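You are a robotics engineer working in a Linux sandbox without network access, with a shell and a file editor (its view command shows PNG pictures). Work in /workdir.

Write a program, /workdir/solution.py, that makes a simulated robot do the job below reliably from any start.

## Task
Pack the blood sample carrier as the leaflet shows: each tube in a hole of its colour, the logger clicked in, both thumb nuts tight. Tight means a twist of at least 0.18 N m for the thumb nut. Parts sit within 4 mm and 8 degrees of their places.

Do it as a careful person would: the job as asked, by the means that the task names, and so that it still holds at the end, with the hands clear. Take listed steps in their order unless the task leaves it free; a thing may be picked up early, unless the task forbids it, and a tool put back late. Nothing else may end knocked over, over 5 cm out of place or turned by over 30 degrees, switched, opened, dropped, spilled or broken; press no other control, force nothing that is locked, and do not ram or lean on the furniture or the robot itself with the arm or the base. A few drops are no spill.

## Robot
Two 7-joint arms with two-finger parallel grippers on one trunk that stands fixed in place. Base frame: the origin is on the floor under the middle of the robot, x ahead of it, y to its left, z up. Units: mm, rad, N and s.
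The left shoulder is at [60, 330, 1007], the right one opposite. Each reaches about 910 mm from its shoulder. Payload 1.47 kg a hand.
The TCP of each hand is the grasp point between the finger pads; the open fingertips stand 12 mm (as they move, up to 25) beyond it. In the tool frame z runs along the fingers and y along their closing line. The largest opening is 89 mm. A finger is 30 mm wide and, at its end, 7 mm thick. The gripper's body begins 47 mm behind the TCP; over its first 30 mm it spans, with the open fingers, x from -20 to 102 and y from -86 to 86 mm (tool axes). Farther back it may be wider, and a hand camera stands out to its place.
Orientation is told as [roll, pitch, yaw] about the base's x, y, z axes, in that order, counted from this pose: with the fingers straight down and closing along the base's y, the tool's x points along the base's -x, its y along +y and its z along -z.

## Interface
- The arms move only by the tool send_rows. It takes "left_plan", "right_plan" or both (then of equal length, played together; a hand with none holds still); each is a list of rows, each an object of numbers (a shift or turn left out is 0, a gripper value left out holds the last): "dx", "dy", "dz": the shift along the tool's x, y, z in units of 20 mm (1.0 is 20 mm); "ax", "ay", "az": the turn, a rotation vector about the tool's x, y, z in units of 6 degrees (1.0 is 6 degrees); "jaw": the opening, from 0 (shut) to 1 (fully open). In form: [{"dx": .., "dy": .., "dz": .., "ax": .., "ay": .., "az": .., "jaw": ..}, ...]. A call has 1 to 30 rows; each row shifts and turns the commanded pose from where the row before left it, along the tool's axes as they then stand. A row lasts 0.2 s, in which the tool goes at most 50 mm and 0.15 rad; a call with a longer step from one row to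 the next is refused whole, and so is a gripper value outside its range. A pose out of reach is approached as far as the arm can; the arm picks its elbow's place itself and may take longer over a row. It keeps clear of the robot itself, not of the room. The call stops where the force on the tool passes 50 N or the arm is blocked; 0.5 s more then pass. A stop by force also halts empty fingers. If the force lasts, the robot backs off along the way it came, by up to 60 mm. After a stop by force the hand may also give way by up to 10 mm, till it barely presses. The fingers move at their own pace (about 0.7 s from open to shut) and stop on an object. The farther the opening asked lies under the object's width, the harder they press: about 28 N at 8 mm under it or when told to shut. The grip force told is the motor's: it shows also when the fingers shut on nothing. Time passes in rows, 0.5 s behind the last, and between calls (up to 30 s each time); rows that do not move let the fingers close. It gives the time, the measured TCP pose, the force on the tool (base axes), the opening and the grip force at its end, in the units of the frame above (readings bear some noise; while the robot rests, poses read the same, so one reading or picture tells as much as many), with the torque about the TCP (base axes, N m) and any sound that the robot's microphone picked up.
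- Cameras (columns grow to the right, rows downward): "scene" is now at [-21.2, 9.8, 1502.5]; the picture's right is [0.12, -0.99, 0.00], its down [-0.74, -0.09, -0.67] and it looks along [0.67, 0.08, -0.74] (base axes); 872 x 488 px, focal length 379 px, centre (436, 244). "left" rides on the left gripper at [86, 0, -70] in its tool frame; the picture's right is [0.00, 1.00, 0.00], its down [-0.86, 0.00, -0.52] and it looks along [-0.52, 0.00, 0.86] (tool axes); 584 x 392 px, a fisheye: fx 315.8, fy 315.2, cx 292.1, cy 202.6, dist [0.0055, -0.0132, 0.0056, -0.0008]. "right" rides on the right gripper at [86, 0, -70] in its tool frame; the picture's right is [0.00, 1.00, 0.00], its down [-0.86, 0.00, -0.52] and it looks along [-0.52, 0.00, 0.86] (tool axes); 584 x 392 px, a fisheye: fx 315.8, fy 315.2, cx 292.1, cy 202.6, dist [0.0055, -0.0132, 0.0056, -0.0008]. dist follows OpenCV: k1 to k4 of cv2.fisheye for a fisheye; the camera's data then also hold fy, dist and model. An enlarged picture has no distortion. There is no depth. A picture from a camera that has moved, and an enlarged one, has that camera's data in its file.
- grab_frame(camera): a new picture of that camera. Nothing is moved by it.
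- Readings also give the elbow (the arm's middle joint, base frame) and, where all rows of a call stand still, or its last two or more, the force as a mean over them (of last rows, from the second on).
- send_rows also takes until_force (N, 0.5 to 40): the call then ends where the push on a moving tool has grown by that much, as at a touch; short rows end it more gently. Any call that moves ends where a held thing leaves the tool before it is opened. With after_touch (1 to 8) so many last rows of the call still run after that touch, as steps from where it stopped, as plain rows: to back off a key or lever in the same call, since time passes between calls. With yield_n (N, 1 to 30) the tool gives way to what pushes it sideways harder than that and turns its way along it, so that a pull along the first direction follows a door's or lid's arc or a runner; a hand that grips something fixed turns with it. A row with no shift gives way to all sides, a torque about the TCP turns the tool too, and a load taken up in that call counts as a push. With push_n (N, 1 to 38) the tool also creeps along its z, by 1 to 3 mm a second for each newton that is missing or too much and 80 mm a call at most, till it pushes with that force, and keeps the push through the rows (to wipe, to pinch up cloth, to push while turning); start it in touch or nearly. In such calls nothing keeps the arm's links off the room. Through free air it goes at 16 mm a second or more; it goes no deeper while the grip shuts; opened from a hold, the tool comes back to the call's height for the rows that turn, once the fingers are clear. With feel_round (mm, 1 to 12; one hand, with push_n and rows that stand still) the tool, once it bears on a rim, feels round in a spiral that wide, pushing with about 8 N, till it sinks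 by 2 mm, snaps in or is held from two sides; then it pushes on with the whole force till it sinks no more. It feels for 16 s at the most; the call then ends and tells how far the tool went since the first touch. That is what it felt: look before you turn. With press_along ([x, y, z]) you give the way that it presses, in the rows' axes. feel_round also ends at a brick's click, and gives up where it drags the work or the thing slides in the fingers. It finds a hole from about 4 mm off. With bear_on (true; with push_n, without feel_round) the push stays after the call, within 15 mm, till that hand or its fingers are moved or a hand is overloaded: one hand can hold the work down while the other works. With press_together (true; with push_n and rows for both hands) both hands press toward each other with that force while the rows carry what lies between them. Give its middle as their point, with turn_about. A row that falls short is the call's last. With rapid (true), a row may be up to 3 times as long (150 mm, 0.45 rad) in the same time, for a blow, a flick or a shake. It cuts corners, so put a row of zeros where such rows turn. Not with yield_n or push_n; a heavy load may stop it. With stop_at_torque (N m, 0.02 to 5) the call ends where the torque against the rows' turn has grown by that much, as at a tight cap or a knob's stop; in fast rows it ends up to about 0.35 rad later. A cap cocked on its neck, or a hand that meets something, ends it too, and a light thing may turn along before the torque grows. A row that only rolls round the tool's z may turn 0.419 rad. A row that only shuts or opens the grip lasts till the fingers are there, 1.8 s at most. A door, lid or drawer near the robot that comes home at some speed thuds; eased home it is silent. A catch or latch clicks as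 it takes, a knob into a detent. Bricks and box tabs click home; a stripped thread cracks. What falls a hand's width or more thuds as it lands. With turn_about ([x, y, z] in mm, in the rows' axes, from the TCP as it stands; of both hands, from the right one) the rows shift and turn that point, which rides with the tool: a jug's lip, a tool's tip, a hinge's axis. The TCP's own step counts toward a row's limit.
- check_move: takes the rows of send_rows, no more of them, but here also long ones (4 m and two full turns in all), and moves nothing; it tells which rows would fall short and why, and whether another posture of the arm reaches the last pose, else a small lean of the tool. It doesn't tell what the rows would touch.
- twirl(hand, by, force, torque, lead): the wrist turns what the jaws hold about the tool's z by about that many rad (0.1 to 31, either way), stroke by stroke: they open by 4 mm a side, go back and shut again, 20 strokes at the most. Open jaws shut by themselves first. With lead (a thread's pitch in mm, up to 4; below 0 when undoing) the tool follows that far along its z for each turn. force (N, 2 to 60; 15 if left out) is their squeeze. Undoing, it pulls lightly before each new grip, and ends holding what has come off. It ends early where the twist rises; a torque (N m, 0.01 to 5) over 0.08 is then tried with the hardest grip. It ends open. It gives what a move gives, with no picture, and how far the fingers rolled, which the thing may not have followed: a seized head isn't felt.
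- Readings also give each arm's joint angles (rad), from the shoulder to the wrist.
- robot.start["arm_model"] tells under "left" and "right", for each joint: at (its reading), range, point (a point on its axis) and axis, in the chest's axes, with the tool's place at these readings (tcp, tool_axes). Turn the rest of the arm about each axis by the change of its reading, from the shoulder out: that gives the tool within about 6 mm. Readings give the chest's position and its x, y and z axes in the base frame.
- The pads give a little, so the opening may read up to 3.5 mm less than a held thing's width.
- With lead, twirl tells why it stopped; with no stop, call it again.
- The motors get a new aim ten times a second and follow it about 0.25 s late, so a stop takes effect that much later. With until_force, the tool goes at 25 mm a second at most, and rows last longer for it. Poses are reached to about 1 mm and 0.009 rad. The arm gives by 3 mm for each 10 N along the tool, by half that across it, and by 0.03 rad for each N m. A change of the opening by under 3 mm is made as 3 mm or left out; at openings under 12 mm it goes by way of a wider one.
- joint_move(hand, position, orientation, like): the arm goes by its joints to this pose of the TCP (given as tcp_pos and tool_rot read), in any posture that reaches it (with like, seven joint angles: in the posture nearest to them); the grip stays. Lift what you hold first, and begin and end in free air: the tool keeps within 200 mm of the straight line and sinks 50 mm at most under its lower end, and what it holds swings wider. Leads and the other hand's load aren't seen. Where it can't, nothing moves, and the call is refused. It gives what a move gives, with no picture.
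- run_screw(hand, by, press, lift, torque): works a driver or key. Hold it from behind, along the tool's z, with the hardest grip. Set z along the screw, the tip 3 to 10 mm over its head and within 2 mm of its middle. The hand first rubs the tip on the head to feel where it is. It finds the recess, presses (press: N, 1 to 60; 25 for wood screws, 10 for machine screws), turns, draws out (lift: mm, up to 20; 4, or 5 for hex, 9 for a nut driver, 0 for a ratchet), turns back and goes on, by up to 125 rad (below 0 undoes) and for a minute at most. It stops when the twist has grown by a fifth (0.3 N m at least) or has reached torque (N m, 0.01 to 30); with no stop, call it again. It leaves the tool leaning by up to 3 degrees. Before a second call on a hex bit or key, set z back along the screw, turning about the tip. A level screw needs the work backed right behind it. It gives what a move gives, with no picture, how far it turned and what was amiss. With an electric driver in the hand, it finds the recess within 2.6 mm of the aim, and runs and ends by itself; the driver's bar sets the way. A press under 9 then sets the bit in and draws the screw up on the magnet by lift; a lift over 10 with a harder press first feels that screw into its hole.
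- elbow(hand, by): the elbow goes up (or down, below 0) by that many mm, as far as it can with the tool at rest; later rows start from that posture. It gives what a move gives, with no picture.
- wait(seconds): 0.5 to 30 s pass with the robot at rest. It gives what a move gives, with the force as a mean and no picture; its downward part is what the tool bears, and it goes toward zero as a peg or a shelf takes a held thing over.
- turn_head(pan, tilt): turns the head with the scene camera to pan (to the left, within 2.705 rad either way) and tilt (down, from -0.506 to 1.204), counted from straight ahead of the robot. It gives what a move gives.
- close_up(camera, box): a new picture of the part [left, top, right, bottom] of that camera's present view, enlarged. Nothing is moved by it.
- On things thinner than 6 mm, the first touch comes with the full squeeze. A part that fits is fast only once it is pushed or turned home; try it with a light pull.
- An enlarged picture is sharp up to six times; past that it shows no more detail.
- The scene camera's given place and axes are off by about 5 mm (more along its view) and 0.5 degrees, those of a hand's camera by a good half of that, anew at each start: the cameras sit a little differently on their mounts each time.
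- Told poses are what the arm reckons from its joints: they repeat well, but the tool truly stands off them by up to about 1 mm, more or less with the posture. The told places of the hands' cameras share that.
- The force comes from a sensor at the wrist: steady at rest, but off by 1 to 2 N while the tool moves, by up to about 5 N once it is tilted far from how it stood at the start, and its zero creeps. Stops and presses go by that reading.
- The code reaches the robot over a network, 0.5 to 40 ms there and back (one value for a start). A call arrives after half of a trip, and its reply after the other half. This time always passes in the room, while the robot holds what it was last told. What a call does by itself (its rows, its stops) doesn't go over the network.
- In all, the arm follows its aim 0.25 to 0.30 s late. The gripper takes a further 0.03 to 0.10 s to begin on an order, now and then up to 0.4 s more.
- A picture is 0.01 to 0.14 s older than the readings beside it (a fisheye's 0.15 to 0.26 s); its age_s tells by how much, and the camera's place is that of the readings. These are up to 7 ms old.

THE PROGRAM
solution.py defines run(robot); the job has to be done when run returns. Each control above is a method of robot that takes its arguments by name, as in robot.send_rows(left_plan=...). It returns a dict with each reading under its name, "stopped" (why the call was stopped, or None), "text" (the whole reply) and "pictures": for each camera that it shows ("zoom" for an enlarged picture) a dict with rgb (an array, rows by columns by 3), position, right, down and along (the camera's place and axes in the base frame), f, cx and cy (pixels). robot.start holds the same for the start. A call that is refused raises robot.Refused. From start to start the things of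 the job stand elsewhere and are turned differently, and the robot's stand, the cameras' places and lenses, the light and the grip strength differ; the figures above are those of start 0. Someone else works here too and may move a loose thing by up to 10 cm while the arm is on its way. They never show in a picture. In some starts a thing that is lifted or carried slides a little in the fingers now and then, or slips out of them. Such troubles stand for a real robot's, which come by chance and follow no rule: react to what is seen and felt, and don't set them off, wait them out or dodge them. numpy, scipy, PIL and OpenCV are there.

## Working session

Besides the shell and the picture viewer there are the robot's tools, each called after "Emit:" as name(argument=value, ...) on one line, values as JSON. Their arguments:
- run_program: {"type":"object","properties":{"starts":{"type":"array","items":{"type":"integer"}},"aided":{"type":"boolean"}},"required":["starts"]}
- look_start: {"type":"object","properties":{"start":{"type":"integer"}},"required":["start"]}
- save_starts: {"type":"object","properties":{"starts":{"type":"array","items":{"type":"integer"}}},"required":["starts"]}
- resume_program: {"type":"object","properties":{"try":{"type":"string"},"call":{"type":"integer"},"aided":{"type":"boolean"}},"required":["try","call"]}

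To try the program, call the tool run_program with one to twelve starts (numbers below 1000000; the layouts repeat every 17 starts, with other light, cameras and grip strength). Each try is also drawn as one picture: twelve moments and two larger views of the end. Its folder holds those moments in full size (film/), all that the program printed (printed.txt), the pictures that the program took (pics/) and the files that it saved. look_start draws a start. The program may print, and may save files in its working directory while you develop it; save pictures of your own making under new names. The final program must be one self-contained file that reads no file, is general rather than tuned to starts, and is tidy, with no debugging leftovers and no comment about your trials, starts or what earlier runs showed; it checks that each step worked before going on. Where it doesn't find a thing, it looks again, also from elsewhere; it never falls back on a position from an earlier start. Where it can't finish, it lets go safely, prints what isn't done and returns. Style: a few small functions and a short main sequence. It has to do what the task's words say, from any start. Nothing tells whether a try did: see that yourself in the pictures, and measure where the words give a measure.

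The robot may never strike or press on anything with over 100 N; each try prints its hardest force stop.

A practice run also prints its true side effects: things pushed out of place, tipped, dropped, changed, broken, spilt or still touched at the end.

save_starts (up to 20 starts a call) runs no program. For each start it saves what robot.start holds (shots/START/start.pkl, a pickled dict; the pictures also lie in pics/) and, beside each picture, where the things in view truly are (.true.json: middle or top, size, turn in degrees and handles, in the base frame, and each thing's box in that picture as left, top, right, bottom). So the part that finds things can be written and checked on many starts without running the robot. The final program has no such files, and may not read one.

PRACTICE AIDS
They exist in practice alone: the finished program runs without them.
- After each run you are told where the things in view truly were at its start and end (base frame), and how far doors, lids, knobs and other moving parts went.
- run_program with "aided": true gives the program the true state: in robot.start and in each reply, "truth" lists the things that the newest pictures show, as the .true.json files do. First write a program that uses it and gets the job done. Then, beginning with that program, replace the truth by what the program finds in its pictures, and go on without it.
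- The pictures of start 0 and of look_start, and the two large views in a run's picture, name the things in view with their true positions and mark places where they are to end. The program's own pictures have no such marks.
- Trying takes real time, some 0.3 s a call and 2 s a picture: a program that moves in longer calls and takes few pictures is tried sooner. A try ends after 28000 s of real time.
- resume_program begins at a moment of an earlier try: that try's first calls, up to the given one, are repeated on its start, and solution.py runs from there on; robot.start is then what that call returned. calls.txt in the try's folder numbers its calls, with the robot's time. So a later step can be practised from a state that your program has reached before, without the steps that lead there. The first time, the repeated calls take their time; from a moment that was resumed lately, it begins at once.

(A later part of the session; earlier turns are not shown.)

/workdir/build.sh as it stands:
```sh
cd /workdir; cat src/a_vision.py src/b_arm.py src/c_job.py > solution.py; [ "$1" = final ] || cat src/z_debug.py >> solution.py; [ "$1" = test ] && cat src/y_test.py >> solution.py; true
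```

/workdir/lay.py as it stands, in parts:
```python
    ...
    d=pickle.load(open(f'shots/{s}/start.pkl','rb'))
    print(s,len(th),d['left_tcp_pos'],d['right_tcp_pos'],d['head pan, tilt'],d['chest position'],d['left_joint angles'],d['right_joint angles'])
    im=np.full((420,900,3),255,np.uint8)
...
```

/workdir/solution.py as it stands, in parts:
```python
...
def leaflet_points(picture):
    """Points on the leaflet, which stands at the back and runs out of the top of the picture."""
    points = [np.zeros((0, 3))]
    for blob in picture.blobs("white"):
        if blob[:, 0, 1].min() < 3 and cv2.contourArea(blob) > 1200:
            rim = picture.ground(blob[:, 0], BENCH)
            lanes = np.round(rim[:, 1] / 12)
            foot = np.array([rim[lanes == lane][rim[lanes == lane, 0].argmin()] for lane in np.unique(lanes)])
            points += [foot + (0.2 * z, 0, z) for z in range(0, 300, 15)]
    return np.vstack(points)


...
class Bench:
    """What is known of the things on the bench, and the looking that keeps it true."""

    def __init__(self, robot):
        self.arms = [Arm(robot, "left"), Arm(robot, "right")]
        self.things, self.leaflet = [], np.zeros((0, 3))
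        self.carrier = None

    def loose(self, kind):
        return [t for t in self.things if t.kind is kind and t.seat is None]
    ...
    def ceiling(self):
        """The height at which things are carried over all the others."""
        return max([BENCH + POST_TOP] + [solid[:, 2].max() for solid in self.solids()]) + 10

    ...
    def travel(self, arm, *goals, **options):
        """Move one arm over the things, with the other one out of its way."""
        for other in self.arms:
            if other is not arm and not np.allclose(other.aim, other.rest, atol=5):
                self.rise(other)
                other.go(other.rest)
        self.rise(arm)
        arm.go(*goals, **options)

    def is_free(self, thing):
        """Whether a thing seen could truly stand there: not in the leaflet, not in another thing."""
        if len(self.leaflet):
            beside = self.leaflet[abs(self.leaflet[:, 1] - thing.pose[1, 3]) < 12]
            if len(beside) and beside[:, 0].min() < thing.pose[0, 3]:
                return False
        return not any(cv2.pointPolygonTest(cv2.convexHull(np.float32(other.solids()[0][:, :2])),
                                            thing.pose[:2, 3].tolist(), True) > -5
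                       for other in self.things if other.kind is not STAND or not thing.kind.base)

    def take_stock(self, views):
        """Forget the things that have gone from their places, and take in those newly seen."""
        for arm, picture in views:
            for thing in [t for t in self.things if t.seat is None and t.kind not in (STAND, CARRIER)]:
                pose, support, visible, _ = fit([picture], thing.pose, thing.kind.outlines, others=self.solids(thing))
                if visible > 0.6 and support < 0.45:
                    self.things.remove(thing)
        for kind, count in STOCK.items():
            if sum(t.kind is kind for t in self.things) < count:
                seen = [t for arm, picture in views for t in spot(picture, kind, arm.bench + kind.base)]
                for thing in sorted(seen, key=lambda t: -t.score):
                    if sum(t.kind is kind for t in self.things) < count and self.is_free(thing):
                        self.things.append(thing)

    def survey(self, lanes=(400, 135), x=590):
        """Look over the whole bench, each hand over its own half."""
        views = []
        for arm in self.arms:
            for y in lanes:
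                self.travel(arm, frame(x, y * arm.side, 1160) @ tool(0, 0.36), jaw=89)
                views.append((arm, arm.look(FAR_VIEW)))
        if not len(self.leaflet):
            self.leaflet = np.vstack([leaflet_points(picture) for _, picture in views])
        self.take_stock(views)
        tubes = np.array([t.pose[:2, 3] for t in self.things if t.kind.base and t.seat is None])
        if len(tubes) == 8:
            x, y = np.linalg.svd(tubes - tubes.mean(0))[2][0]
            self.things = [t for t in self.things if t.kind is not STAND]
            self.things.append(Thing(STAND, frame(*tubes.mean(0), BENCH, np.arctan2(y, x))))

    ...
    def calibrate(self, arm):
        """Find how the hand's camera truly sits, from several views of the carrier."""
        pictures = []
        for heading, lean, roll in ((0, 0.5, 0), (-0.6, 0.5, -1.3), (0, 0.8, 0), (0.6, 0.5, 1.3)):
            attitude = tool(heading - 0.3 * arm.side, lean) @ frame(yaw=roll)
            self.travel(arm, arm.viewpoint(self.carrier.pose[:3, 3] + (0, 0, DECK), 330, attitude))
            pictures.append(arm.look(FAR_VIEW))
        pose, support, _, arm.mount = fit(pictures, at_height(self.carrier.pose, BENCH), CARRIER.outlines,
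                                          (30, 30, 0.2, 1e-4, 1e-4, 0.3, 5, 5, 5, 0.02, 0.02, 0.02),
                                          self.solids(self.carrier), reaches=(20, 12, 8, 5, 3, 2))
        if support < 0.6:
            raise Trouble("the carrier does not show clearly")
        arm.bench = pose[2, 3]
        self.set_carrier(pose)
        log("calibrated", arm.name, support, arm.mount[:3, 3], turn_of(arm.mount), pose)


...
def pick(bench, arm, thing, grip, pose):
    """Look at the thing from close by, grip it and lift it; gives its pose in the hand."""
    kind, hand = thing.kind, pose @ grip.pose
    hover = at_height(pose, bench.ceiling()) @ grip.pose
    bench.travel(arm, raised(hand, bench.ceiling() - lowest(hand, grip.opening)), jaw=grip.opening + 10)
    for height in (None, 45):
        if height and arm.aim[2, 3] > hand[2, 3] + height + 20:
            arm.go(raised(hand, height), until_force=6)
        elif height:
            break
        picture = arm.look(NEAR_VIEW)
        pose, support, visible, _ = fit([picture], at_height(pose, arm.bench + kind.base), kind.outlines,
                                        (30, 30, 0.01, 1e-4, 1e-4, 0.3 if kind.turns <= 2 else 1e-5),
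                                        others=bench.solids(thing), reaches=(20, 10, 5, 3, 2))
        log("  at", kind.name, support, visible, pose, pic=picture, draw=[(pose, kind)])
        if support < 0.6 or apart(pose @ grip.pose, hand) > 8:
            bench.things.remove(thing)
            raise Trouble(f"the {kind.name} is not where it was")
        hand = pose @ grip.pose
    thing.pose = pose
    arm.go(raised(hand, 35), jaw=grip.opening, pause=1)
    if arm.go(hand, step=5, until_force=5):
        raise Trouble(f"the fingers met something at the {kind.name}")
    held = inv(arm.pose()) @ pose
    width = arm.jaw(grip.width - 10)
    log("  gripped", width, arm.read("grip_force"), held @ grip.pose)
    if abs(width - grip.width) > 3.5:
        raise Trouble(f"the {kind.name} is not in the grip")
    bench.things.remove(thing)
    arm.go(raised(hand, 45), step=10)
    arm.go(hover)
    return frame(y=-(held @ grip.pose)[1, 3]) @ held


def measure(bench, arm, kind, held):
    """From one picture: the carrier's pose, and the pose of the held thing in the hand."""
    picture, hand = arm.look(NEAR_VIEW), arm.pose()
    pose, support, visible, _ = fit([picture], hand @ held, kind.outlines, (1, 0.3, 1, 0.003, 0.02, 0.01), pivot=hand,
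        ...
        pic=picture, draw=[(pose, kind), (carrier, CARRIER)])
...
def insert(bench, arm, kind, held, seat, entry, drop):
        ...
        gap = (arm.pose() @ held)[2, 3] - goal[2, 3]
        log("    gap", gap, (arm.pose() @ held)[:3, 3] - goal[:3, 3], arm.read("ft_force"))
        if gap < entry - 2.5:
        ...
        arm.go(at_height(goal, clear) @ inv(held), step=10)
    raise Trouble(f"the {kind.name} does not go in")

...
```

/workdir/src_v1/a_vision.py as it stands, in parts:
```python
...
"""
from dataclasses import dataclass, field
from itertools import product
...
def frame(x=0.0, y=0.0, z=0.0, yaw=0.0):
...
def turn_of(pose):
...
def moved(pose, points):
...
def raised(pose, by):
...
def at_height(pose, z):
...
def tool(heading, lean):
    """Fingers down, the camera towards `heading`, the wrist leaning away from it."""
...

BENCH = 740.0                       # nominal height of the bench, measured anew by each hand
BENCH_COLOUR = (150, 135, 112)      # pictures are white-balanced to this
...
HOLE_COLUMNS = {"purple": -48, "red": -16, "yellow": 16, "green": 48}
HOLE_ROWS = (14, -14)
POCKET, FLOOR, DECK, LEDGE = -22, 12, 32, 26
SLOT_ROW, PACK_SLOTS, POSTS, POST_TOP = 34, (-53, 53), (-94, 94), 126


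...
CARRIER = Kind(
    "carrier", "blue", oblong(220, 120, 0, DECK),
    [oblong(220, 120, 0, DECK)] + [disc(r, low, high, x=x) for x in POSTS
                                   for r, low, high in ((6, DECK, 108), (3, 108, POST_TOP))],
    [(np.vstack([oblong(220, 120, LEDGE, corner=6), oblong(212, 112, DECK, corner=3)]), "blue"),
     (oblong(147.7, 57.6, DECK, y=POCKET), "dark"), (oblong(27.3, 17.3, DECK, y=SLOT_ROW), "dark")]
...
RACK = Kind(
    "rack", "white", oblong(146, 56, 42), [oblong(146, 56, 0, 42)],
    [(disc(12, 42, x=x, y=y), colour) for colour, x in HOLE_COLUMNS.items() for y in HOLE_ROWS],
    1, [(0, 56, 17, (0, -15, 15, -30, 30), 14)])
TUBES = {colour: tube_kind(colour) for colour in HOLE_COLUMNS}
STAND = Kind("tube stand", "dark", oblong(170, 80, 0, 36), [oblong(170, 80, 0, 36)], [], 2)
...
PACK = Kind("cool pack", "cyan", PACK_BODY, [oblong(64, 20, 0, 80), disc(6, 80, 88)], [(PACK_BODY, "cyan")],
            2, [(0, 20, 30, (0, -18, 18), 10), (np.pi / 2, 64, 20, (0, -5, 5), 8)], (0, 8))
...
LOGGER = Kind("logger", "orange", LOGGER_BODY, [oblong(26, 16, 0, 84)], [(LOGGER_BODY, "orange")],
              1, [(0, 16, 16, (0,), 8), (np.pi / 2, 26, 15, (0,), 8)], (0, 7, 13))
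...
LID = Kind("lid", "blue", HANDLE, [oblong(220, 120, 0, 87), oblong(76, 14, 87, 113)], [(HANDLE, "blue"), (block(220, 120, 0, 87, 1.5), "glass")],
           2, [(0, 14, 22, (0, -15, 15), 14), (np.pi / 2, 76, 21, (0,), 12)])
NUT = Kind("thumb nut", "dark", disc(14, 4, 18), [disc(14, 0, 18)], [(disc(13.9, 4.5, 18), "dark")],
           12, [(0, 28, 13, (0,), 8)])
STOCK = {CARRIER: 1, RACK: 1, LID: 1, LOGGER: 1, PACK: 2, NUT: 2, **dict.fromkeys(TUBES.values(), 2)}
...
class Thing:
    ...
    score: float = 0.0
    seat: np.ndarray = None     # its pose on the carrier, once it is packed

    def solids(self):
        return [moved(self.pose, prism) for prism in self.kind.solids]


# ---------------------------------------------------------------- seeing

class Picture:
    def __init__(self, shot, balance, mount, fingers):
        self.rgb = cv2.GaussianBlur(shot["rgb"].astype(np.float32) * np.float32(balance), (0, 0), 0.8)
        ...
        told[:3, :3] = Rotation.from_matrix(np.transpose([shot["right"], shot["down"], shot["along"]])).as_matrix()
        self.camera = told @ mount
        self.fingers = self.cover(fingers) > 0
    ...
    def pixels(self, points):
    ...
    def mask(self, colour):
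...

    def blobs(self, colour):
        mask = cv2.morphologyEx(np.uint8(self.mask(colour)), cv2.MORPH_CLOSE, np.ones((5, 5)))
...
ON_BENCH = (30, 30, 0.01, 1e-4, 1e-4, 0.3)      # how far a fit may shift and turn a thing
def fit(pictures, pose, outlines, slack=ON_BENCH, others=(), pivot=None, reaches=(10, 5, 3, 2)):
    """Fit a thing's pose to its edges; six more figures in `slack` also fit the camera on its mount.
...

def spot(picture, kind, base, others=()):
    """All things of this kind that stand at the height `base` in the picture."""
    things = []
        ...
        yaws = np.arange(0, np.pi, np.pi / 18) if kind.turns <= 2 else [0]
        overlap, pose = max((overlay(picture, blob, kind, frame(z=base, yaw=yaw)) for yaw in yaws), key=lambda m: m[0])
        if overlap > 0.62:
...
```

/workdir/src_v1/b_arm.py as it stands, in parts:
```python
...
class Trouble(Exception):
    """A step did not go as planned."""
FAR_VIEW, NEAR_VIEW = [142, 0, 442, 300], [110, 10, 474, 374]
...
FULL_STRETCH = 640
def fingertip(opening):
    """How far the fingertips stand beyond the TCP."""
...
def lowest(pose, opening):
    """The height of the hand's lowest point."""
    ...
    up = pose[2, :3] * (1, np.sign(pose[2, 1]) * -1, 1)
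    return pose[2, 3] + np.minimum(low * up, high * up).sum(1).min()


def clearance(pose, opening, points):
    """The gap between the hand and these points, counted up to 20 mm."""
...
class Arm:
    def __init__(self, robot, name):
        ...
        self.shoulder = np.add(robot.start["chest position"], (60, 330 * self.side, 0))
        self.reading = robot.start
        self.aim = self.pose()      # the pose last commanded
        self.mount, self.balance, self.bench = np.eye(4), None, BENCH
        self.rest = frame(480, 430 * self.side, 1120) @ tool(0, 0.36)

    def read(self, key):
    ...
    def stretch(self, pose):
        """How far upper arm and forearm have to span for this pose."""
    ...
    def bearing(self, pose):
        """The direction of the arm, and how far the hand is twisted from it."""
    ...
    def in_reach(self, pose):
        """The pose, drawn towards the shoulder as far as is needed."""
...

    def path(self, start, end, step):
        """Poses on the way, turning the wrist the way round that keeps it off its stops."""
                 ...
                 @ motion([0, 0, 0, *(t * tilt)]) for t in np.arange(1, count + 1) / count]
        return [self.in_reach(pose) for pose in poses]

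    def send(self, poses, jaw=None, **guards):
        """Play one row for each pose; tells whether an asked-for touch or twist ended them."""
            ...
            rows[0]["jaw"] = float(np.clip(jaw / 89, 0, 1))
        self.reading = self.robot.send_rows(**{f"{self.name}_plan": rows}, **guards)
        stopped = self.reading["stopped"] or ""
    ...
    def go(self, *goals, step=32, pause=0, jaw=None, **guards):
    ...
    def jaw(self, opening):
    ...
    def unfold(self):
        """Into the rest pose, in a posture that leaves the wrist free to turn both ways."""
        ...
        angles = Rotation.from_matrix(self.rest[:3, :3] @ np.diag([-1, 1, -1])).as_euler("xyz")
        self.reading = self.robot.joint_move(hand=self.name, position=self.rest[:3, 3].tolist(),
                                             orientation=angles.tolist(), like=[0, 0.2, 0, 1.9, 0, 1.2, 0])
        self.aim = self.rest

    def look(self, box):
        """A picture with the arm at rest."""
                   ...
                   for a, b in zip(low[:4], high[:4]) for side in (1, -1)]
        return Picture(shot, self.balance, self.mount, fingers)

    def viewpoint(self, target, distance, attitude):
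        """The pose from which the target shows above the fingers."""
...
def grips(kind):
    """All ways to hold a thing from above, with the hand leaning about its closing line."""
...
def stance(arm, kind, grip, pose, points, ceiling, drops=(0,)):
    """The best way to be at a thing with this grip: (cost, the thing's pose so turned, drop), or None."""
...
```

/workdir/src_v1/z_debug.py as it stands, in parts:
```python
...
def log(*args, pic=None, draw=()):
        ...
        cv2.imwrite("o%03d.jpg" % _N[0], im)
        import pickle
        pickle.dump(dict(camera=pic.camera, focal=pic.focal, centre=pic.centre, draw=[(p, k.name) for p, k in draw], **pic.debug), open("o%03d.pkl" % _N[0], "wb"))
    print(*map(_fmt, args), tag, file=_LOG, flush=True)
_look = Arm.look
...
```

View /workdir/m.png

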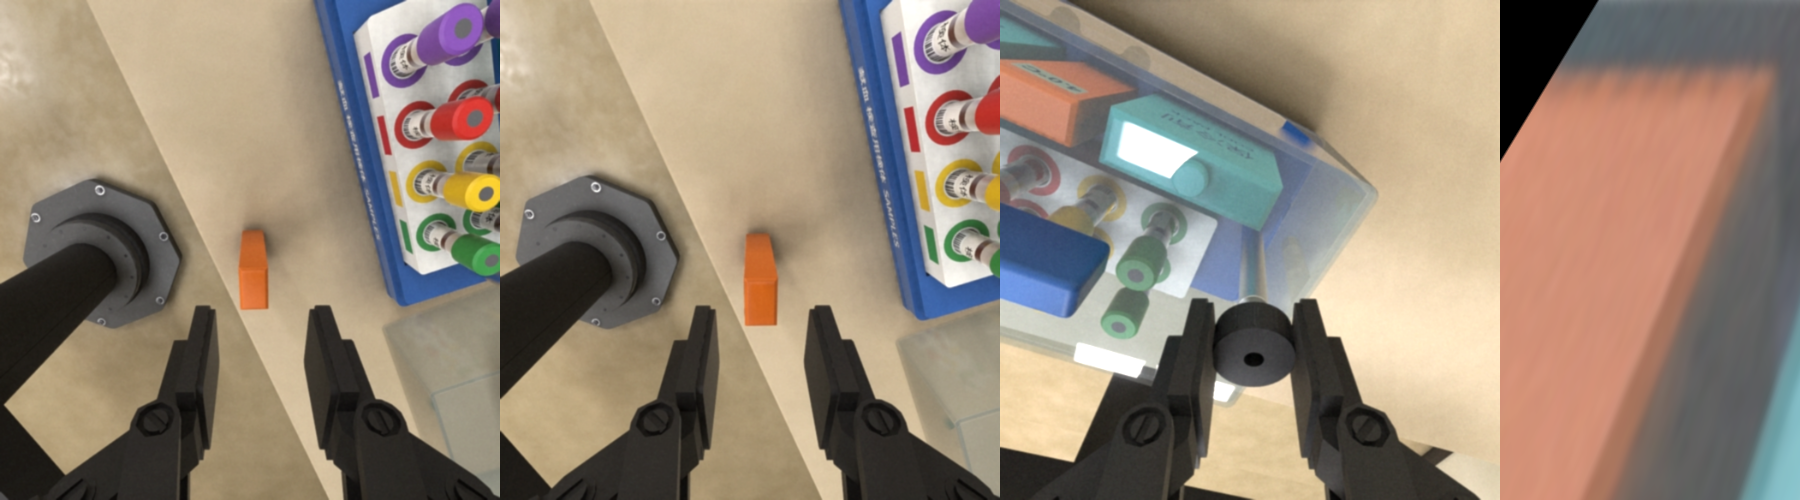

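```bash
cd /workdir; python3 - <<'E'
s=open('src/a_vision.py').read()
s=s.replace("BENCH = 740.0                       # nominal height of the bench, measured anew by each hand","BENCH = 740.0                       # heights are reckoned so that each hand finds the bench here")
s=s.replace("SLOT_ROW, PACK_SLOTS, POSTS, POST_TOP = 34, (-53, 53), (-94, 94), 126","SLOT_ROW, PACK_SLOTS, POSTS, POST_TOP = 34, (-53, 53), (-94, 94), 126\nTHREAD_TOP, THREAD_TURNS, PITCH = 117, 6, 1.0")
s=s.replace('''    def __init__(self, shot, balance, mount, fingers):''','''    def __init__(self, shot, balance, mount, lift, fingers):''')
s=s.replace("self.camera = told @ mount","self.camera = raised(told, lift) @ mount")
s=s.replace('''def spot(picture, kind, base, others=()):
    """All things of this kind that stand at the height `base` in the picture."""''','''def spot(picture, kind, others=()):
    """All things of this kind that stand on the bench in the picture."""''')
s=s.replace("frame(z=base, yaw=yaw)","frame(z=BENCH + kind.base, yaw=yaw)")
s=s.replace('''    seat: np.ndarray = None     # its pose on the carrier, once it is packed
''','''    seat: np.ndarray = None     # its pose on the carrier, once it is packed
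    faced: bool = False         # whether its front has been told from its back
''')
open('src/a_vision.py','w').write(s)

s=open('src/b_arm.py').read()
s=s.replace('''        self.reading = robot.start
        self.aim = self.pose()      # the pose last commanded
        self.mount, self.balance, self.bench = np.eye(4), None, BENCH
''','''        self.reading, self.sounds = robot.start, ""
        self.mount, self.lift, self.balance = np.eye(4), 0.0, None      # calibration
        self.aim = self.pose()                  # the pose last commanded
        self.load = np.zeros((0, 3))            # points of the held thing, in the tool's frame
        self.keep_off = np.zeros((0, 3))        # points at the back that no path may come near
''')
s=s.replace('''        return pose

    def to_wrist''','''        return raised(pose, self.lift)

    def to_wrist''')
s=s.replace('''    def path(self, start''','''    def off_back(self, pose):
        """The pose, drawn back as far as is needed to keep hand and load off the leaflet."""
        for _ in range(12):
            near = len(self.load) and len(self.keep_off) and cKDTree(self.keep_off).query(
                moved(pose, self.load), distance_upper_bound=12)[0].min() < 12
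            if near or clearance(pose, 89, self.keep_off) < 12:
                pose = frame(x=-5) @ pose
        return pose

    def path(self, start''')
s=s.replace('''        return [self.in_reach(pose) for pose in poses]
''','''        swing = abs(last - first) > 0.3
        return [self.in_reach(self.off_back(pose) if swing and 2 < k < count - 3 else pose)
                for k, pose in enumerate(poses)]

    def call(self, control, **arguments):
        try:
            self.reading = getattr(self.robot, control)(**arguments)
        except self.robot.Refused as refusal:
            self.aim = self.pose()
            raise Trouble(str(refusal)) from refusal
        self.sounds += str(self.reading.get("heard", ""))
''')
s=s.replace('''        self.reading = self.robot.send_rows(**{f"{self.name}_plan": rows}, **guards)''','''        self.call("send_rows", **{f"{self.name}_plan": rows}, **guards)''')
s=s.replace('''        self.reading = self.robot.joint_move(hand=self.name, position=self.rest[:3, 3].tolist(),
                                             orientation=angles.tolist(), like=[0, 0.2, 0, 1.9, 0, 1.2, 0])
        self.aim = self.rest''','''        self.call("joint_move", hand=self.name, position=self.rest[:3, 3].tolist(),
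                  orientation=angles.tolist(), like=[0, 0.2, 0, 1.9, 0, 1.2, 0])
        self.aim = raised(self.rest, self.lift)''')
s=s.replace("return Picture(shot, self.balance, self.mount, fingers)","return Picture(shot, self.balance, self.mount, self.lift, fingers)")
open('src/b_arm.py','w').write(s)
E
cat > src/c_job.py <<'E'


# ---------------------------------------------------------------- the bench

def leaflet_points(picture):
    """Points on the leaflet, which stands at the back and runs out of the top of the picture."""
    points = [np.zeros((0, 3))]
    for blob in picture.blobs("white"):
        if blob[:, 0, 1].min() < 3 and cv2.contourArea(blob) > 1200:
            rim = picture.ground(blob[:, 0], BENCH)
            lanes = np.round(rim[:, 1] / 12)
            foot = np.array([rim[lanes == lane][rim[lanes == lane, 0].argmin()] for lane in np.unique(lanes)])
            points += [foot + (0.2 * z, 0, z) for z in range(0, 300, 15)]
    return np.vstack(points)


def apart(a, b):
    return norm(a[:2, 3] - b[:2, 3])


def inside(points, position):
    """How far a position lies inside the ground plan of these points."""
    return cv2.pointPolygonTest(cv2.convexHull(np.float32(points[:, :2])), position[:2].tolist(), True)


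class Bench:
    """What is known of the things on the bench, and the looking that keeps it true."""

    def __init__(self, robot):
        self.arms = [Arm(robot, "left"), Arm(robot, "right")]
        self.things, self.carrier = [], None
        self.leaflet, self.extent = np.zeros((0, 3)), np.zeros((0, 3))

    def loose(self, kind):
        return [t for t in self.things if t.kind is kind and t.seat is None]

    def solids(self, *but):
        """The solids that hide what is behind them."""
        return [solid for t in self.things if t not in but for solid in t.solids()[t.kind is LID:]]

    def points(self, *but):
        return np.vstack([t.points() for t in self.things if t not in but] + [self.leaflet])

    def ceiling(self):
        """The height at which things are carried over all the others."""
        return max([BENCH + POST_TOP] + [solid[:, 2].max() for solid in self.solids()]) + 10

    def rise(self, arm):
        arm.go(raised(arm.aim, max(self.ceiling() - lowest(arm.aim, arm.read("width")), 0)))

    def park(self, arm):
        if not np.allclose(arm.aim, arm.rest, atol=5):
            self.rise(arm)
            arm.go(arm.rest)

    def travel(self, arm, *goals, **options):
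        """Move one arm over the things, with the other one out of its way."""
        self.park(self.arms[arm is self.arms[0]])
        self.rise(arm)
        arm.go(*goals, **options)

    def is_free(self, thing):
        """Whether a thing seen could truly stand there: not in the leaflet, not in another thing."""
        beside = self.leaflet[abs(self.leaflet[:, 1] - thing.pose[1, 3]) < 12]
        return beside[:, 0].min(initial=np.inf) > thing.pose[0, 3] and not any(
            inside(other.solids()[0], thing.pose[:3, 3]) > -5
            for other in self.things if other.kind is not STAND or not thing.kind.base)

    def take_stock(self, pictures):
        """Forget the things that have gone from their places, and take in those newly seen."""
        for thing in [t for t in self.things if t.seat is None and t.kind not in (STAND, CARRIER)]:
            fits = [fit([picture], thing.pose, thing.kind.outlines, others=self.solids(thing)) for picture in pictures]
            if max((support for _, support, visible, _ in fits if visible > 0.6), default=1) < 0.45:
                log("gone", thing.kind.name, thing.pose)
                self.things.remove(thing)
        for kind, count in STOCK.items():
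            if sum(t.kind is kind for t in self.things) < count:
                for thing in sorted((t for picture in pictures for t in spot(picture, kind)), key=lambda t: -t.score):
                    if sum(t.kind is kind for t in self.things) < count and self.is_free(thing):
                        log("found", kind.name, thing.score, thing.pose)
                        self.things.append(thing)

    def survey(self, lanes=(400, 135), x=590):
        """Look over the whole bench, each hand over its own half."""
        pictures = []
        for arm, y in product(self.arms, lanes):
            self.travel(arm, frame(x, y * arm.side, 1160) @ tool(0, 0.36), jaw=89)
            pictures.append(arm.look(FAR_VIEW))
        if not len(self.leaflet):
            self.leaflet = np.vstack([leaflet_points(picture) for picture in pictures])
            for arm in self.arms:
                arm.keep_off = self.leaflet
        self.take_stock(pictures)
        for picture in pictures: log("survey", pic=picture, draw=[(t.pose, t.kind) for t in self.things])
        self.extent = np.vstack([self.extent] + [t.solids()[0] for t in self.things])
        tubes = np.array([t.pose[:2, 3] for t in self.things if t.kind.base and t.seat is None])
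        if len(tubes) == 8:
            x, y = np.linalg.svd(tubes - tubes.mean(0))[2][0]
            self.things = [t for t in self.things if t.kind is not STAND]
            self.things.append(Thing(STAND, frame(*tubes.mean(0), BENCH, np.arctan2(y, x))))

    def find(self, *kinds):
        """Looks over the bench, then from other places, till all things of these kinds are known."""
        for view in (((400, 135), 590), ((520, 280, 20), 640), ((280, 0), 500)):
            if any(sum(t.kind is kind for t in self.things) < STOCK[kind] for kind in kinds):
                self.survey(*view)
        if not self.loose(kinds[0]):
            raise Trouble(f"no {kinds[0].name} found")
        return self.loose(kinds[0])

    def set_carrier(self, pose):
        self.carrier.pose = pose
        for thing in self.things:
            if thing.seat is not None:
                thing.pose = pose @ thing.seat

    def calibrate(self, arm):
        """Find how the hand's camera truly sits, from several views of the carrier."""
        pictures = []
        for heading, lean, roll in ((0, 0.5, 0), (-0.6, 0.5, -1.3), (0, 0.8, 0), (0.6, 0.5, 1.3)):
            attitude = tool(heading - 0.3 * arm.side, lean) @ frame(yaw=roll)
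            self.travel(arm, arm.viewpoint(self.carrier.pose[:3, 3] + (0, 0, DECK), 330, attitude))
            pictures.append(arm.look(FAR_VIEW))
        pose, support, _, mount = fit(pictures, self.carrier.pose, CARRIER.outlines,
                                      (30, 30, 0.2, 1e-4, 1e-4, 0.3, 5, 5, 5, 0.02, 0.02, 0.02),
                                      self.solids(self.carrier), reaches=(20, 12, 8, 5, 3, 2))
        log("calibrated", arm.name, support, mount[:3, 3], turn_of(mount), pose)
        if support < 0.6:
            raise Trouble("the carrier does not show clearly")
        arm.mount, arm.lift = arm.mount @ mount, arm.lift + BENCH - pose[2, 3]
        arm.aim = raised(arm.aim, BENCH - pose[2, 3])
        self.set_carrier(at_height(pose, BENCH))

    def face(self, logger):
        """Find out on which side the logger has its display."""
        views = [(abs(arm.bearing(view)[1]) + abs(askew), k, arm, view, side)
                 for k, (arm, side, askew) in enumerate(product(self.arms, (1, -1), (0, 0.4, -0.4, 0.8, -0.8)))
                 for x, y in [side * logger.pose[:2, 1]]
                 for view in [arm.viewpoint(logger.pose[:3, 3] + (0, 0, 70), 280, tool(np.arctan2(y, x) + askew, 0.9))]
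                 if 330 < arm.stretch(view) < FULL_STRETCH]
        for _, _, arm, view, side in sorted(views)[:3]:
            self.travel(arm, view)
            picture = arm.look(FAR_VIEW)
            pose, support, _, _ = fit([picture], logger.pose, LOGGER.outlines, others=self.solids(logger))
            display, body = (picture.share("orange", moved(pose, np.array(list(product(range(-7, 8), [-8 * side], zs)))))
                             for zs in (range(69, 77), range(56, 63)))
            log("face", support, display, body, pic=picture, draw=[(pose, LOGGER)])
            if support > 0.6 and body > 0.8:
                logger.pose, logger.faced = pose @ frame(yaw=np.pi * ((display < 0.5) != (side > 0))), True
                return
        self.things.remove(logger)
        raise Trouble("the logger's display does not show")


# ---------------------------------------------------------------- planning moves

@dataclass(eq=False)
class Move:
    cost: float
    arm: Arm
    grip: Grip
    thing: Thing
    start: np.ndarray           # the thing's poses, turned so that the grip fits them
    goal: np.ndarray
    drop: float


def stances(bench, kind, pose, points, ways, drops=(0,)):
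    """Those of the ways (arm, grip) that work at this pose, each with its stance."""
    points, ceiling = points[norm(points[:, :2] - pose[:2, 3], axis=1) < 350], bench.ceiling()
    found = {way: stance(way[0], kind, way[1], pose, points, ceiling, drops) for way in ways}
    return {way: found[way] for way in found if found[way]}


def best_move(thing, starts, ends):
    return min((Move(way[1].cost + starts[way][0] + cost, *way, thing, starts[way][1], goal, drop)
                for way, (cost, goal, drop) in ends.items()), key=lambda move: move.cost, default=None)


def direct(bench, thing, goal, points):
    """The best move that brings the thing to the goal in one grip, or None."""
    starts = stances(bench, thing.kind, thing.pose, points, product(bench.arms, grips(thing.kind)))
    return best_move(thing, starts, stances(bench, thing.kind, goal, points, starts, thing.kind.drops))


def detour(bench, thing, goal, later):
    """The best move to a free spot from which the goal can be reached, then among the points `later`."""
    kind, points = thing.kind, bench.points(thing)
    ways = list(product(bench.arms, grips(kind)))
    starts, ends = stances(bench, kind, thing.pose, points, ways), stances(bench, kind, goal, later, ways, kind.drops)
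    tree, spots = cKDTree(np.vstack([points, later])[:, :2]), []
    for x, y, yaw in product(range(520, 760, 20), range(-400, 401, 20), np.arange(0, 2 * np.pi / kind.turns, np.pi / 4)):
        spot = frame(x, y, BENCH, yaw)
        ground = moved(spot, kind.skin[kind.skin[:, 2] < kind.skin[:, 2].min() + 1])
        room = tree.query(ground[:, :2])[0].min()
        if room > 18 and inside(bench.extent, ground[ground[:, 0].argmin()]) > 0:
            spots.append((1500 / room + apart(spot, goal) / 10 + apart(spot, thing.pose) / 20 + x / 10, spot))
    for _, spot in sorted(spots, key=lambda s: s[0])[:60 if starts and ends else 0]:
        move = best_move(thing, starts, stances(bench, kind, spot, points, starts))
        if move and stances(bench, kind, spot, later, ends):
            return move
    raise Trouble(f"no hand can bring the {kind.name} to its place")


# ---------------------------------------------------------------- moving things

def pick(bench, move):
    """Look at the thing from close by, grip it and lift it; gives its pose in the hand."""
    arm, grip, thing, kind, pose = move.arm, move.grip, move.thing, move.thing.kind, move.start
    log("==", kind.name, arm.name, move.cost, "width", grip.width, "lean", np.degrees(np.arccos(-grip.pose[2, 2])), "drop", move.drop, np.array(arm.read("joint angles")))
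    hand = pose @ grip.pose
    bench.travel(arm, raised(hand, bench.ceiling() - lowest(hand, grip.opening)), jaw=grip.opening + 10)
    for close in (False, True):
        if close and arm.go(raised(hand, min(45, arm.aim[2, 3] - hand[2, 3])), until_force=5):
            raise Trouble(f"the hand met something over the {kind.name}")
        picture = arm.look(NEAR_VIEW)
        pose, support, visible, _ = fit([picture], pose, kind.outlines, (*ON_BENCH[:5], 0.3 if kind.turns <= 2 else 1e-5),
                                        bench.solids(thing), reaches=(20, 10, 5, 3, 2))
        log("  at", kind.name, support, visible, pose, pic=picture, draw=[(pose, kind)])
        if support < 0.5:
            bench.things.remove(thing)
            raise Trouble(f"the {kind.name} is not where it was")
        shift, thing.pose, hand = apart(pose @ grip.pose, hand), pose, pose @ grip.pose
        if shift > 10:
            raise Trouble(f"the {kind.name} has moved")
    move.start = pose
    arm.go(raised(hand, 35), jaw=grip.opening, pause=1)
    if arm.go(hand, step=5, until_force=5):
        raise Trouble(f"the fingers met something at the {kind.name}")
    held = inv(arm.pose()) @ pose
    width = arm.jaw(grip.width - 10)
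    log("  gripped", width, arm.read("grip_force"), held @ grip.pose)
    bench.things.remove(thing)
    if abs(width - grip.width) > 3.5:
        arm.jaw(grip.opening)
        raise Trouble(f"the {kind.name} is not in the grip")
    arm.load = moved(held, kind.skin[::7])
    arm.go(raised(hand, 45), step=10)
    arm.go(at_height(pose, bench.ceiling()) @ grip.pose)
    return frame(y=-(held @ grip.pose)[1, 3]) @ held


def measure(bench, arm, kind, held):
    """From one picture: the carrier's pose, and the pose of the held thing in the hand."""
    picture, hand = arm.look(NEAR_VIEW), arm.pose()
    pose, support, visible, _ = fit([picture], hand @ held, kind.outlines, (1, 0.3, 1, 0.003, 0.02, 0.01), pivot=hand,
                                    reaches=(20, 10, 5, 3, 2))
    hiding = bench.solids(bench.carrier) + Thing(kind, pose).solids()[kind is LID:]
    carrier, csupport, cvisible, _ = fit([picture], bench.carrier.pose, CARRIER.outlines, (3, 3, 0.1, 1e-4, 1e-4, 0.03), hiding)
    log("  held", support, visible, inv(hand) @ pose @ inv(held), "carrier", csupport, cvisible, carrier,
        pic=picture, draw=[(pose, kind), (carrier, CARRIER)])
    if csupport > 0.7:
        bench.set_carrier(at_height(carrier, BENCH))
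    return inv(hand) @ pose if support > 0.5 else held


def lower(arm, held, goal, entry, drop):
    """Lower the held thing to its goal, gently where it enters its hole; tells whether it got there."""
    def gap():
        log("    gap", (arm.pose() @ held)[:3, 3] - goal[:3, 3], turn_of(arm.pose() @ held @ inv(goal)), arm.read("ft_force"))
        return (arm.pose() @ held)[2, 3] - goal[2, 3]

    target = goal @ inv(held)
    if arm.go(raised(target, entry + 10), step=5, until_force=5):
        return False
    for height in (entry + 7, entry + 4, entry + 2):
        arm.go(raised(target, height), step=8, pause=1)
        target = frame(*0.6 * (raised(goal, height) - arm.pose() @ held)[:3, 3]) @ target
    arm.go(raised(target, entry - 4), step=1.5, until_force=4)
    if entry and gap() < entry - 2.5:
        arm.go(raised(target, drop or -2), step=3, until_force=7)
    return gap() < drop + 3


def release(bench, move, pose):
    move.arm.jaw(move.grip.opening)
    move.arm.load, move.thing.pose = np.zeros((0, 3)), pose
    bench.things.append(move.thing)
    move.arm.go(raised(move.arm.aim, 25), step=8)
    bench.rise(move.arm)


def set_down(bench, move, held, pose):
    """Put the held thing on the bench or back in its stand."""
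    arm, now = move.arm, move.arm.pose() @ held
    arm.go(at_height(now, bench.ceiling()) @ inv(held), at_height(pose, bench.ceiling()) @ inv(held))
    lower(arm, held, pose, 30 if move.thing.kind.base else 0, 0)
    release(bench, move, pose)


def insert(bench, move, held, entry):
    """Put the held thing in its seat in the carrier, which it enters `entry` mm above it."""
    arm, kind, seat = move.arm, move.thing.kind, inv(bench.carrier.pose) @ move.goal
    tops = [t.pose[2, 3] + t.kind.height for t in bench.things if t.seat is not None and kind is not NUT]
    hover = bench.ceiling() if kind is LID else max(tops + [move.goal[2, 3] + entry]) + 12
    arm.go(at_height(move.goal, bench.ceiling()) @ inv(held))
    for x, y in ((0, 0), (0, 0), (1, 0), (-0.5, 0.9), (-0.5, -0.9), (-1.6, 0), (0.8, 1.4), (0.8, -1.4)):
        arm.go(at_height(bench.carrier.pose @ seat, hover) @ inv(held), step=15)
        held = measure(bench, arm, kind, held)
        goal = frame(x, y) @ bench.carrier.pose @ seat
        arm.go(at_height(goal, hover) @ inv(held))
        if lower(arm, held, goal, entry, move.drop):
            move.thing.seat = seat
            return release(bench, move, bench.carrier.pose @ seat)
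    set_down(bench, move, held, move.start)
    raise Trouble(f"the {kind.name} does not go in")


def check_seat(bench, arm, thing):
    """Look whether the thing sits where it was put."""
    picture = arm.look(NEAR_VIEW)
    pose, support, visible, _ = fit([picture], thing.pose, thing.kind.outlines, (2, 2, 2, 0.01, 0.01, 0.03), bench.solids(thing))
    log("  placed", support, visible, inv(thing.pose) @ pose, pic=picture, draw=[(pose, thing.kind)])
    if support < 0.4 or norm((pose - thing.pose)[:3, 3]) > 6:
        bench.things.remove(thing)
        raise Trouble(f"the {thing.kind.name} is not in its seat")


def pack(bench, kind, seat, entry):
    """Bring a loose thing of this kind to its seat, by way of a free spot if one grip cannot do it."""
    for _ in range(3):
        things, goal = bench.find(kind), bench.carrier.pose @ seat
        if kind is LOGGER and not things[0].faced:
            bench.face(things[0])
        moves = [move for thing in things if (move := direct(bench, thing, goal, bench.points(thing)))]
        if moves:
            move = min(moves, key=lambda m: m.cost)
            insert(bench, move, pick(bench, move), entry)
            return check_seat(bench, move.arm, move.thing)
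        move = detour(bench, things[0], goal, bench.points(things[0]))
        log("detour", move.goal)
        set_down(bench, move, pick(bench, move), move.goal)
    raise Trouble(f"the {kind.name} stays out of reach")


def free_nuts(bench):
    """Move out those nuts that could not be taken to both posts once the lid is on."""
    closed = [Thing(LID, bench.carrier.pose @ frame(z=LEDGE)), bench.carrier] + bench.loose(STAND)
    later = np.vstack([t.points() for t in closed] + [bench.leaflet])
    for nut, x in zip(sorted(bench.find(NUT), key=lambda t: (inv(bench.carrier.pose) @ t.pose)[0, 3]), POSTS):
        goal = bench.carrier.pose @ frame(x, 0, THREAD_TOP)
        if not stances(bench, NUT, nut.pose, later, product(bench.arms, grips(NUT))):
            move = detour(bench, nut, goal, later)
            log("detour", move.goal)
            set_down(bench, move, pick(bench, move), move.goal)


# ---------------------------------------------------------------- pressing and screwing

def click_home(bench):
    """Press the logger down with the shut fingers till it clicks."""
    logger = next(t for t in bench.things if t.kind is LOGGER)
    top, points, options = moved(logger.pose, np.array([0, 0, LOGGER.height])), bench.points(logger), []
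    for arm, heading, lean in product(bench.arms, np.radians(np.arange(-90, 91, 15)), np.radians(np.arange(0, 46, 5))):
        hand = frame(*top) @ tool(heading, lean) @ frame(15 * (lean > 0), 0, -fingertip(0))
        if arm.stretch(raised(hand, 45)) < FULL_STRETCH and (gap := clearance(raised(hand, -2), 0, points)) > 1.5:
            options.append((lean + 0.5 / gap + 0.1 * abs(arm.bearing(hand)[1]), arm, hand))
    if not options:
        raise Trouble("no hand can press on the logger")
    _, arm, hand = min(options, key=lambda option: option[0])
    bench.travel(arm, raised(hand, bench.ceiling() - top[2]), jaw=0)
    for force in (22, 30):
        arm.go(raised(hand, 12), step=15)
        arm.go(raised(hand, -14), step=2, until_force=force)
        log("pressed", (arm.pose() - hand)[:3, 3], arm.read("ft_force"), arm.reading.get("heard"), hand)
        if any("snap" in a.sounds for a in bench.arms):
            return bench.rise(arm)
    raise Trouble("the logger has not clicked")


def stroke(bench, nut):
    """The arm, the grip and the headings for the longest clockwise stroke on a nut."""
    points, options = bench.points(nut), []
    for arm, grip in product(bench.arms, grips(NUT)):
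        facing, run = arm.bearing(frame(*nut.pose[:3, 3]) @ tool(0, 0))[0], []
        for heading in facing + np.arange(2.1, -2.15, -0.14):
            hand = frame(*nut.pose[:3, 3], heading) @ grip.pose
            clear = arm.stretch(raised(hand, 15)) < FULL_STRETCH - 5 and clearance(raised(hand, -THREAD_TURNS * PITCH), grip.opening, points) > 2.5
            run = run + [heading] if clear else []
            if len(run) > 4:
                options.append((grip.cost + 25 / len(run), arm, grip, run))
    if not options:
        raise Trouble("no hand can turn the thumb nut")
    return min(options, key=lambda option: option[0])[1:]


def screw_down(bench, x):
    """Run the nut down its post in light strokes about the post's axis, then tighten it slowly."""
    nut = next(t for t in bench.things if t.kind is NUT and t.seat is not None and abs(t.seat[0, 3] - x) < 1)
    arm, grip, headings = stroke(bench, nut)
    log("stroke", arm.name, np.degrees(np.arccos(-grip.pose[2, 2])), np.degrees(headings[0]), np.degrees(headings[-1]))

    def hand(heading, turned):
        sunk = min(turned / (2 * np.pi), THREAD_TURNS) * PITCH
        return raised(frame(*nut.pose[:3, 3], heading), -sunk) @ grip.pose

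    def heading():
        return sum(arm.bearing(arm.pose()))

    def twist():
        lever = (arm.pose() - nut.pose)[:3, 3] / 1000
        return (arm.read("moment") + np.cross(lever, arm.read("ft_force")))[2]

    def swing_back():
        arm.jaw(grip.opening)
        arm.send([hand(h, turned) for h in headings[::-1] if h > heading()] or [hand(headings[0], turned)])

    turned = 0.0
    bench.travel(arm, raised(hand(headings[0], 0), bench.ceiling() - nut.pose[2, 3]), jaw=grip.opening)
    if arm.go(hand(headings[0], 0), step=4, until_force=5):
        raise Trouble("the fingers met something at the thumb nut")
    for _ in range(90):
        if abs(arm.jaw(grip.width - 4) - grip.width) > 3.5:
            raise Trouble("the thumb nut is not in the grip")
        snug = arm.send([hand(h, turned + headings[0] - h) for h in headings[1:]], stop_at_torque=0.09)
        turned += headings[0] - heading()
        log("  stroke", snug, turned / 2 / np.pi, arm.read("ft_force"), twist(), arm.read("grip_force"), arm.read("width"))
        swing_back()
        if snug and turned > 2 * np.pi * (THREAD_TURNS - 1):
            arm.jaw(0)
            before = twist()
            slow = np.arange(headings[0], headings[-1], -0.025)[1:31]
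            arm.send([hand(h, turned) for h in slow], stop_at_torque=0.25)
            tight = twist() - before
            log("  tight", tight, np.degrees(headings[0] - heading()), arm.read("ft_force"), arm.read("grip_force"), arm.reading["stopped"])
            swing_back()
            if tight > 0.21:
                nut.seat = raised(nut.seat, -THREAD_TURNS * PITCH)
                return bench.rise(arm)
    raise Trouble("the thumb nut does not come tight")


# ---------------------------------------------------------------- the job

def let_go(bench):
    """Lower whatever a hand still holds till it stands, open the fingers and lift them clear."""
    for arm in bench.arms:
        arm.go(pause=2)
        if arm.read("grip_force") > 5 and arm.read("width") > 5:
            if len(arm.load):
                arm.go(raised(arm.aim, BENCH - 3 - moved(arm.aim, arm.load)[:, 2].min()), step=4, until_force=4)
            arm.jaw(arm.read("width") + 8)
        arm.load = np.zeros((0, 3))
        bench.rise(arm)


def prepare(bench):
    for arm in bench.arms:
        arm.unfold()
    bench.carrier = bench.find(*STOCK)[0]
    for arm in bench.arms[::-1]:
        bench.calibrate(arm)


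def steps():
    """The leaflet's steps: name, action and its arguments."""
    yield "look over the bench", prepare
    yield "make the thumb nuts reachable", free_nuts
    yield "put in the rack", pack, RACK, frame(0, POCKET, FLOOR), DECK - FLOOR
    for (colour, x), y in product(HOLE_COLUMNS.items(), HOLE_ROWS):
        yield f"put in a {colour} tube", pack, TUBES[colour], frame(x, POCKET + y, FLOOR + 8), 34
    for x in PACK_SLOTS:
        yield "put in a cool pack", pack, PACK, frame(x, SLOT_ROW, FLOOR), DECK - FLOOR
    yield "put in the logger", pack, LOGGER, frame(0, SLOT_ROW, FLOOR), DECK - FLOOR
    yield "click the logger in", click_home
    yield "put on the lid", pack, LID, frame(0, 0, LEDGE), 18
    for x in POSTS:
        yield "put on a thumb nut", pack, NUT, frame(x, 0, THREAD_TOP), POST_TOP - THREAD_TOP
        yield "tighten a thumb nut", screw_down, x


def attempt(bench, name, action, *arguments):
    for _ in range(5):
        try:
            log("#####", name, bench.arms[0].robot.calls)
            action(bench, *arguments)
            return True
        except Trouble as trouble:
            print(f"Trouble ({name}): {trouble}")
            log("TROUBLE", trouble)
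            with suppress(Trouble):
                let_go(bench)
    return False


def run(robot):
    bench, left = Bench(robot), list(steps())
    while left and attempt(bench, *left[0]):
        left.pop(0)
    for arm in bench.arms:
        with suppress(Trouble):
            bench.park(arm)
    print("Not done: " + "; ".join(step[0] for step in left) if left else "The carrier is packed.")
E
python3 - <<'E'
s=open('src/a_vision.py').read()
s=s.replace("from dataclasses import","from contextlib import suppress\nfrom dataclasses import")
s=s.replace('''        return [moved(self.pose, prism) for prism in self.kind.solids]
''','''        return [moved(self.pose, prism) for prism in self.kind.solids]

    def points(self):
        return moved(self.pose, self.kind.skin)
''')
s=s.replace('''    def blobs(self''','''    def share(self, colour, points):
        """The share of these points that show in this colour."""
        return map_coordinates(np.float32(self.mask(colour)), self.pixels(points).T[::-1], order=0).mean()

    def blobs(self''')
open('src/a_vision.py','w').write(s)
s=open('src/z_debug.py').read()
s+='''
import pickle, time
class _Counting:
    def __init__(self, robot): self._r, self.calls, self.start, self.Refused = robot, 0, robot.start, robot.Refused
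    def __getstate__(self): return {}
    def __getattr__(self, name):
        if name.startswith("_"): raise AttributeError(name)
        def call(**kw):
            self.calls += 1
            return getattr(self._r, name)(**kw)
        return call
_run = run
def run(robot):
    t0 = time.time()
    _run(_Counting(robot))
    log("real", time.time() - t0, "cpu", time.process_time())
'''
s=s.replace('''        import pickle
        pickle.dump(dict(''','''        pickle.dump(dict(''').replace('''    print(*map(_fmt, args), tag''','''    print(*map(_fmt, args), tag''')
open('src/z_debug.py','w').write(s)
E
sh build.sh; python3 -c "import ast;ast.parse(open('solution.py').read())"; python3 -m pyflakes solution.py 2>&1 | head; df -h /workdir | tail -1; nproc
```

```text
python3.13: No module named pyflakes
/dev/vda        252G  2.1G   80G   3% /
2
```

Emit:
run_program(starts=[17])

```text
start 17: the program ran to its end; ended at 641 s after 483 calls; force stops 0; side effects: none; picture: runs/021_start17/film.png
truly, at the start (base frame, mm): sample carrier middle [732.0, 102.0, 803.0], turned -106.0 degrees; white tube rack middle [687.0, 485.0, 761.0], turned 174.0 degrees; carrier lid middle [676.0, -179.0, 796.0], turned -95.0 degrees; purple sample tube middle [694.0, 307.0, 788.0], turned -89.0 degrees; purple sample tube middle [732.0, 268.0, 788.0], turned -89.0 degrees; red sample tube middle [692.0, 387.0, 788.0], turned -39.0 degrees; red sample tube middle [731.0, 348.0, 788.0], turned -39.0 degrees; yellow sample tube middle [694.0, 267.0, 788.0], turned -114.0 degrees; yellow sample tube middle [730.0, 388.0, 788.0], turned -114.0 degrees; green sample tube middle [693.0, 347.0, 788.0], turned -64.0 degrees; green sample tube middle [732.0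, 308.0, 788.0], turned -64.0 degrees; cool pack middle [790.0, -83.0, 784.0], turned -69.0 degrees; cool pack middle [561.0, -113.0, 784.0], turned 114.0 degrees; temperature logger middle [578.0, 92.0, 782.0], turned -103.0 degrees; thumb nut middle [541.0, -240.0, 749.0], turned 73.0 degrees; thumb nut middle [526.0, 134.0, 749.0], turned -121.0 degrees
truly, at the end (base frame, mm): sample carrier middle [732.0, 102.0, 803.0], turned -106.0 degrees; white tube rack middle [711.0, 109.0, 773.0], turned -106.0 degrees; carrier lid middle [696.0, -269.0, 796.0], turned -96.0 degrees; purple sample tube middle [710.0, 159.0, 802.0], turned -106.0 degrees; purple sample tube middle [737.0, 151.0, 802.0], turned -75.0 degrees; red sample tube middle [702.0, 128.0, 802.0], turned -60.0 degrees; red sample tube middle [729.0, 120.0, 802.0], turned 4.0 degrees; yellow sample tube middle [719.0, 89.0, 802.0], turned -71.0 degrees; yellow sample tube middle [692.0, 98.0, 802.0], turned -127.0 degrees; green sample tube middle [710.0, 59.0, 802.0], turned -86.0 degrees; green sample tube middle [683.0, 67.0, 802.0], turned -88.0 degrees; cool pack middle [749.0, 42.0, 796.0], turned -107.0 degrees; cool pack middle [780.0, 144.0, 796.0], turned 73.0 degrees; temperature logger middle [764.0, 93.0, 795.0], turned -108.0 degrees; thumb nut middle [541.0, -240.0, 749.0], turned 73.0 degrees; thumb nut middle [526.0, 134.0, 749.0], turned -121.0 degrees
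Trouble (look over the bench): the left arm cannot reach there
Trouble (click the logger in): the logger has not clicked
Trouble (click the logger in): the logger has not clicked
Trouble (click the logger in): the logger has not clicked
Trouble (click the logger in): the logger has not clicked
Trouble (click the logger in): the logger has not clicked
Not done: click the logger in; put on the lid; put on a thumb nut; tighten a thumb nut; put on a thumb nut; tighten a thumb nut
```

```bash
cd /workdir; grep -v "gap\|  at \|gripped\|found\|survey" runs/021_start17/log.txt | cut -c1-230 | awk 'NR<14 || /TROUBLE|detour|face|press|>>|real|== (cool|log|lid)|gone/'
```

```text
##### look over the bench 0 
   >> 2.50 ['left hand out of reach, approached as far as the arm can: row 9 (row 9: joint 7 at its end (1 is at the shoulder); short by 4.0 mm and 0.14 rad)'] 
TROUBLE the left arm cannot reach there 
##### look over the bench 5 
calibrated right 0.98 [2.0 2.4 1.0] [0.005 -0.005 0.001] <732.3 101.8 739.3|-0.0 0.0 -106.7> 
calibrated left 0.98 [0.1 -5.2 1.1] [-0.001 -0.007 0.006] <732.4 101.8 739.3|0.0 0.0 -106.8> 
##### make the thumb nuts reachable 62 
##### put in the rack 62 
== rack left 3.59 width 56 lean 10.00 drop 0 [0.3 0.4 0.3 1.7 -0.6 0.9 -0.1] 
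  held 1.00 0.89 <0.8 -0.1 0.1|0.1 0.1 0.0> carrier 0.92 0.39 <732.7 102.1 740.0|0.0 0.0 -106.8> #7
  placed 1.00 1.00 <0.3 0.6 -0.2|-0.0 -0.1 -0.2> #8
##### put in a purple tube 90 
== purple tube left 1.80 width 16 lean 15.00 drop 0 [0.5 0.9 -0.1 0.9 -0.1 1.3 1.7] 
== cool pack left 3.24 width 64 lean 15.00 drop 0 [0.1 0.7 0.5 1.4 -0.4 1.0 0.3] 
detour <540.0 -40.0 740.0|-0.0 -0.0 -90.0> 
== cool pack right 1.71 width 64 lean 25.00 drop 0 [-0.5 -0.4 0.1 2.1 0.2 1.1 -0.4] 
== cool pack left 3.07 width 64 lean 15.00 drop 0 [-0.5 -0.5 0.2 2.1 0.2 1.1 -0.4] 
face 0.89 0.00 1.00 #51
== logger left 4.68 width 26 lean 20.00 drop 13 [-1.0 -0.5 0.6 2.1 0.5 1.2 -0.6] 
pressed [2.9 -1.5 0.3] [-0.1, 0.2, 13.1] None <772.4 90.7 864.0|175.0 -23.0 23.0> 
pressed [3.5 -1.5 0.3] [0.3, 0.1, 12.7] None <772.4 90.7 864.0|175.0 -23.0 23.0> 
TROUBLE the logger has not clicked 
pressed [3.4 -1.7 0.3] [-0.1, 0.2, 11.3] None <772.4 90.7 864.0|175.0 -23.0 23.0> 
pressed [3.0 -2.2 0.4] [0.0, 0.2, 11.0] None <772.4 90.7 864.0|175.0 -23.0 23.0> 
TROUBLE the logger has not clicked 
pressed [3.6 -1.6 0.3] [-0.3, 0.2, 9.7] None <772.4 90.7 864.0|175.0 -23.0 23.0> 
pressed [3.6 -1.6 0.5] [-0.1, 0.2, 9.9] None <772.4 90.7 864.0|175.0 -23.0 23.0> 
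TROUBLE the logger has not clicked 
pressed [3.4 -1.6 0.5] [-0.2, 0.3, 9.0] None <772.4 90.7 864.0|175.0 -23.0 23.0> 
pressed [3.3 -1.7 0.6] [0.1, 0.4, 9.0] None <772.4 90.7 864.0|175.0 -23.0 23.0> 
TROUBLE the logger has not clicked 
pressed [3.3 -1.5 0.6] [-0.1, 0.4, 8.3] None <772.4 90.7 864.0|175.0 -23.0 23.0> 
pressed [3.8 -1.6 0.6] [-0.1, 0.4, 8.1] None <772.4 90.7 864.0|175.0 -23.0 23.0> 
TROUBLE the logger has not clicked 
real 336.89 cpu 8.31 
```

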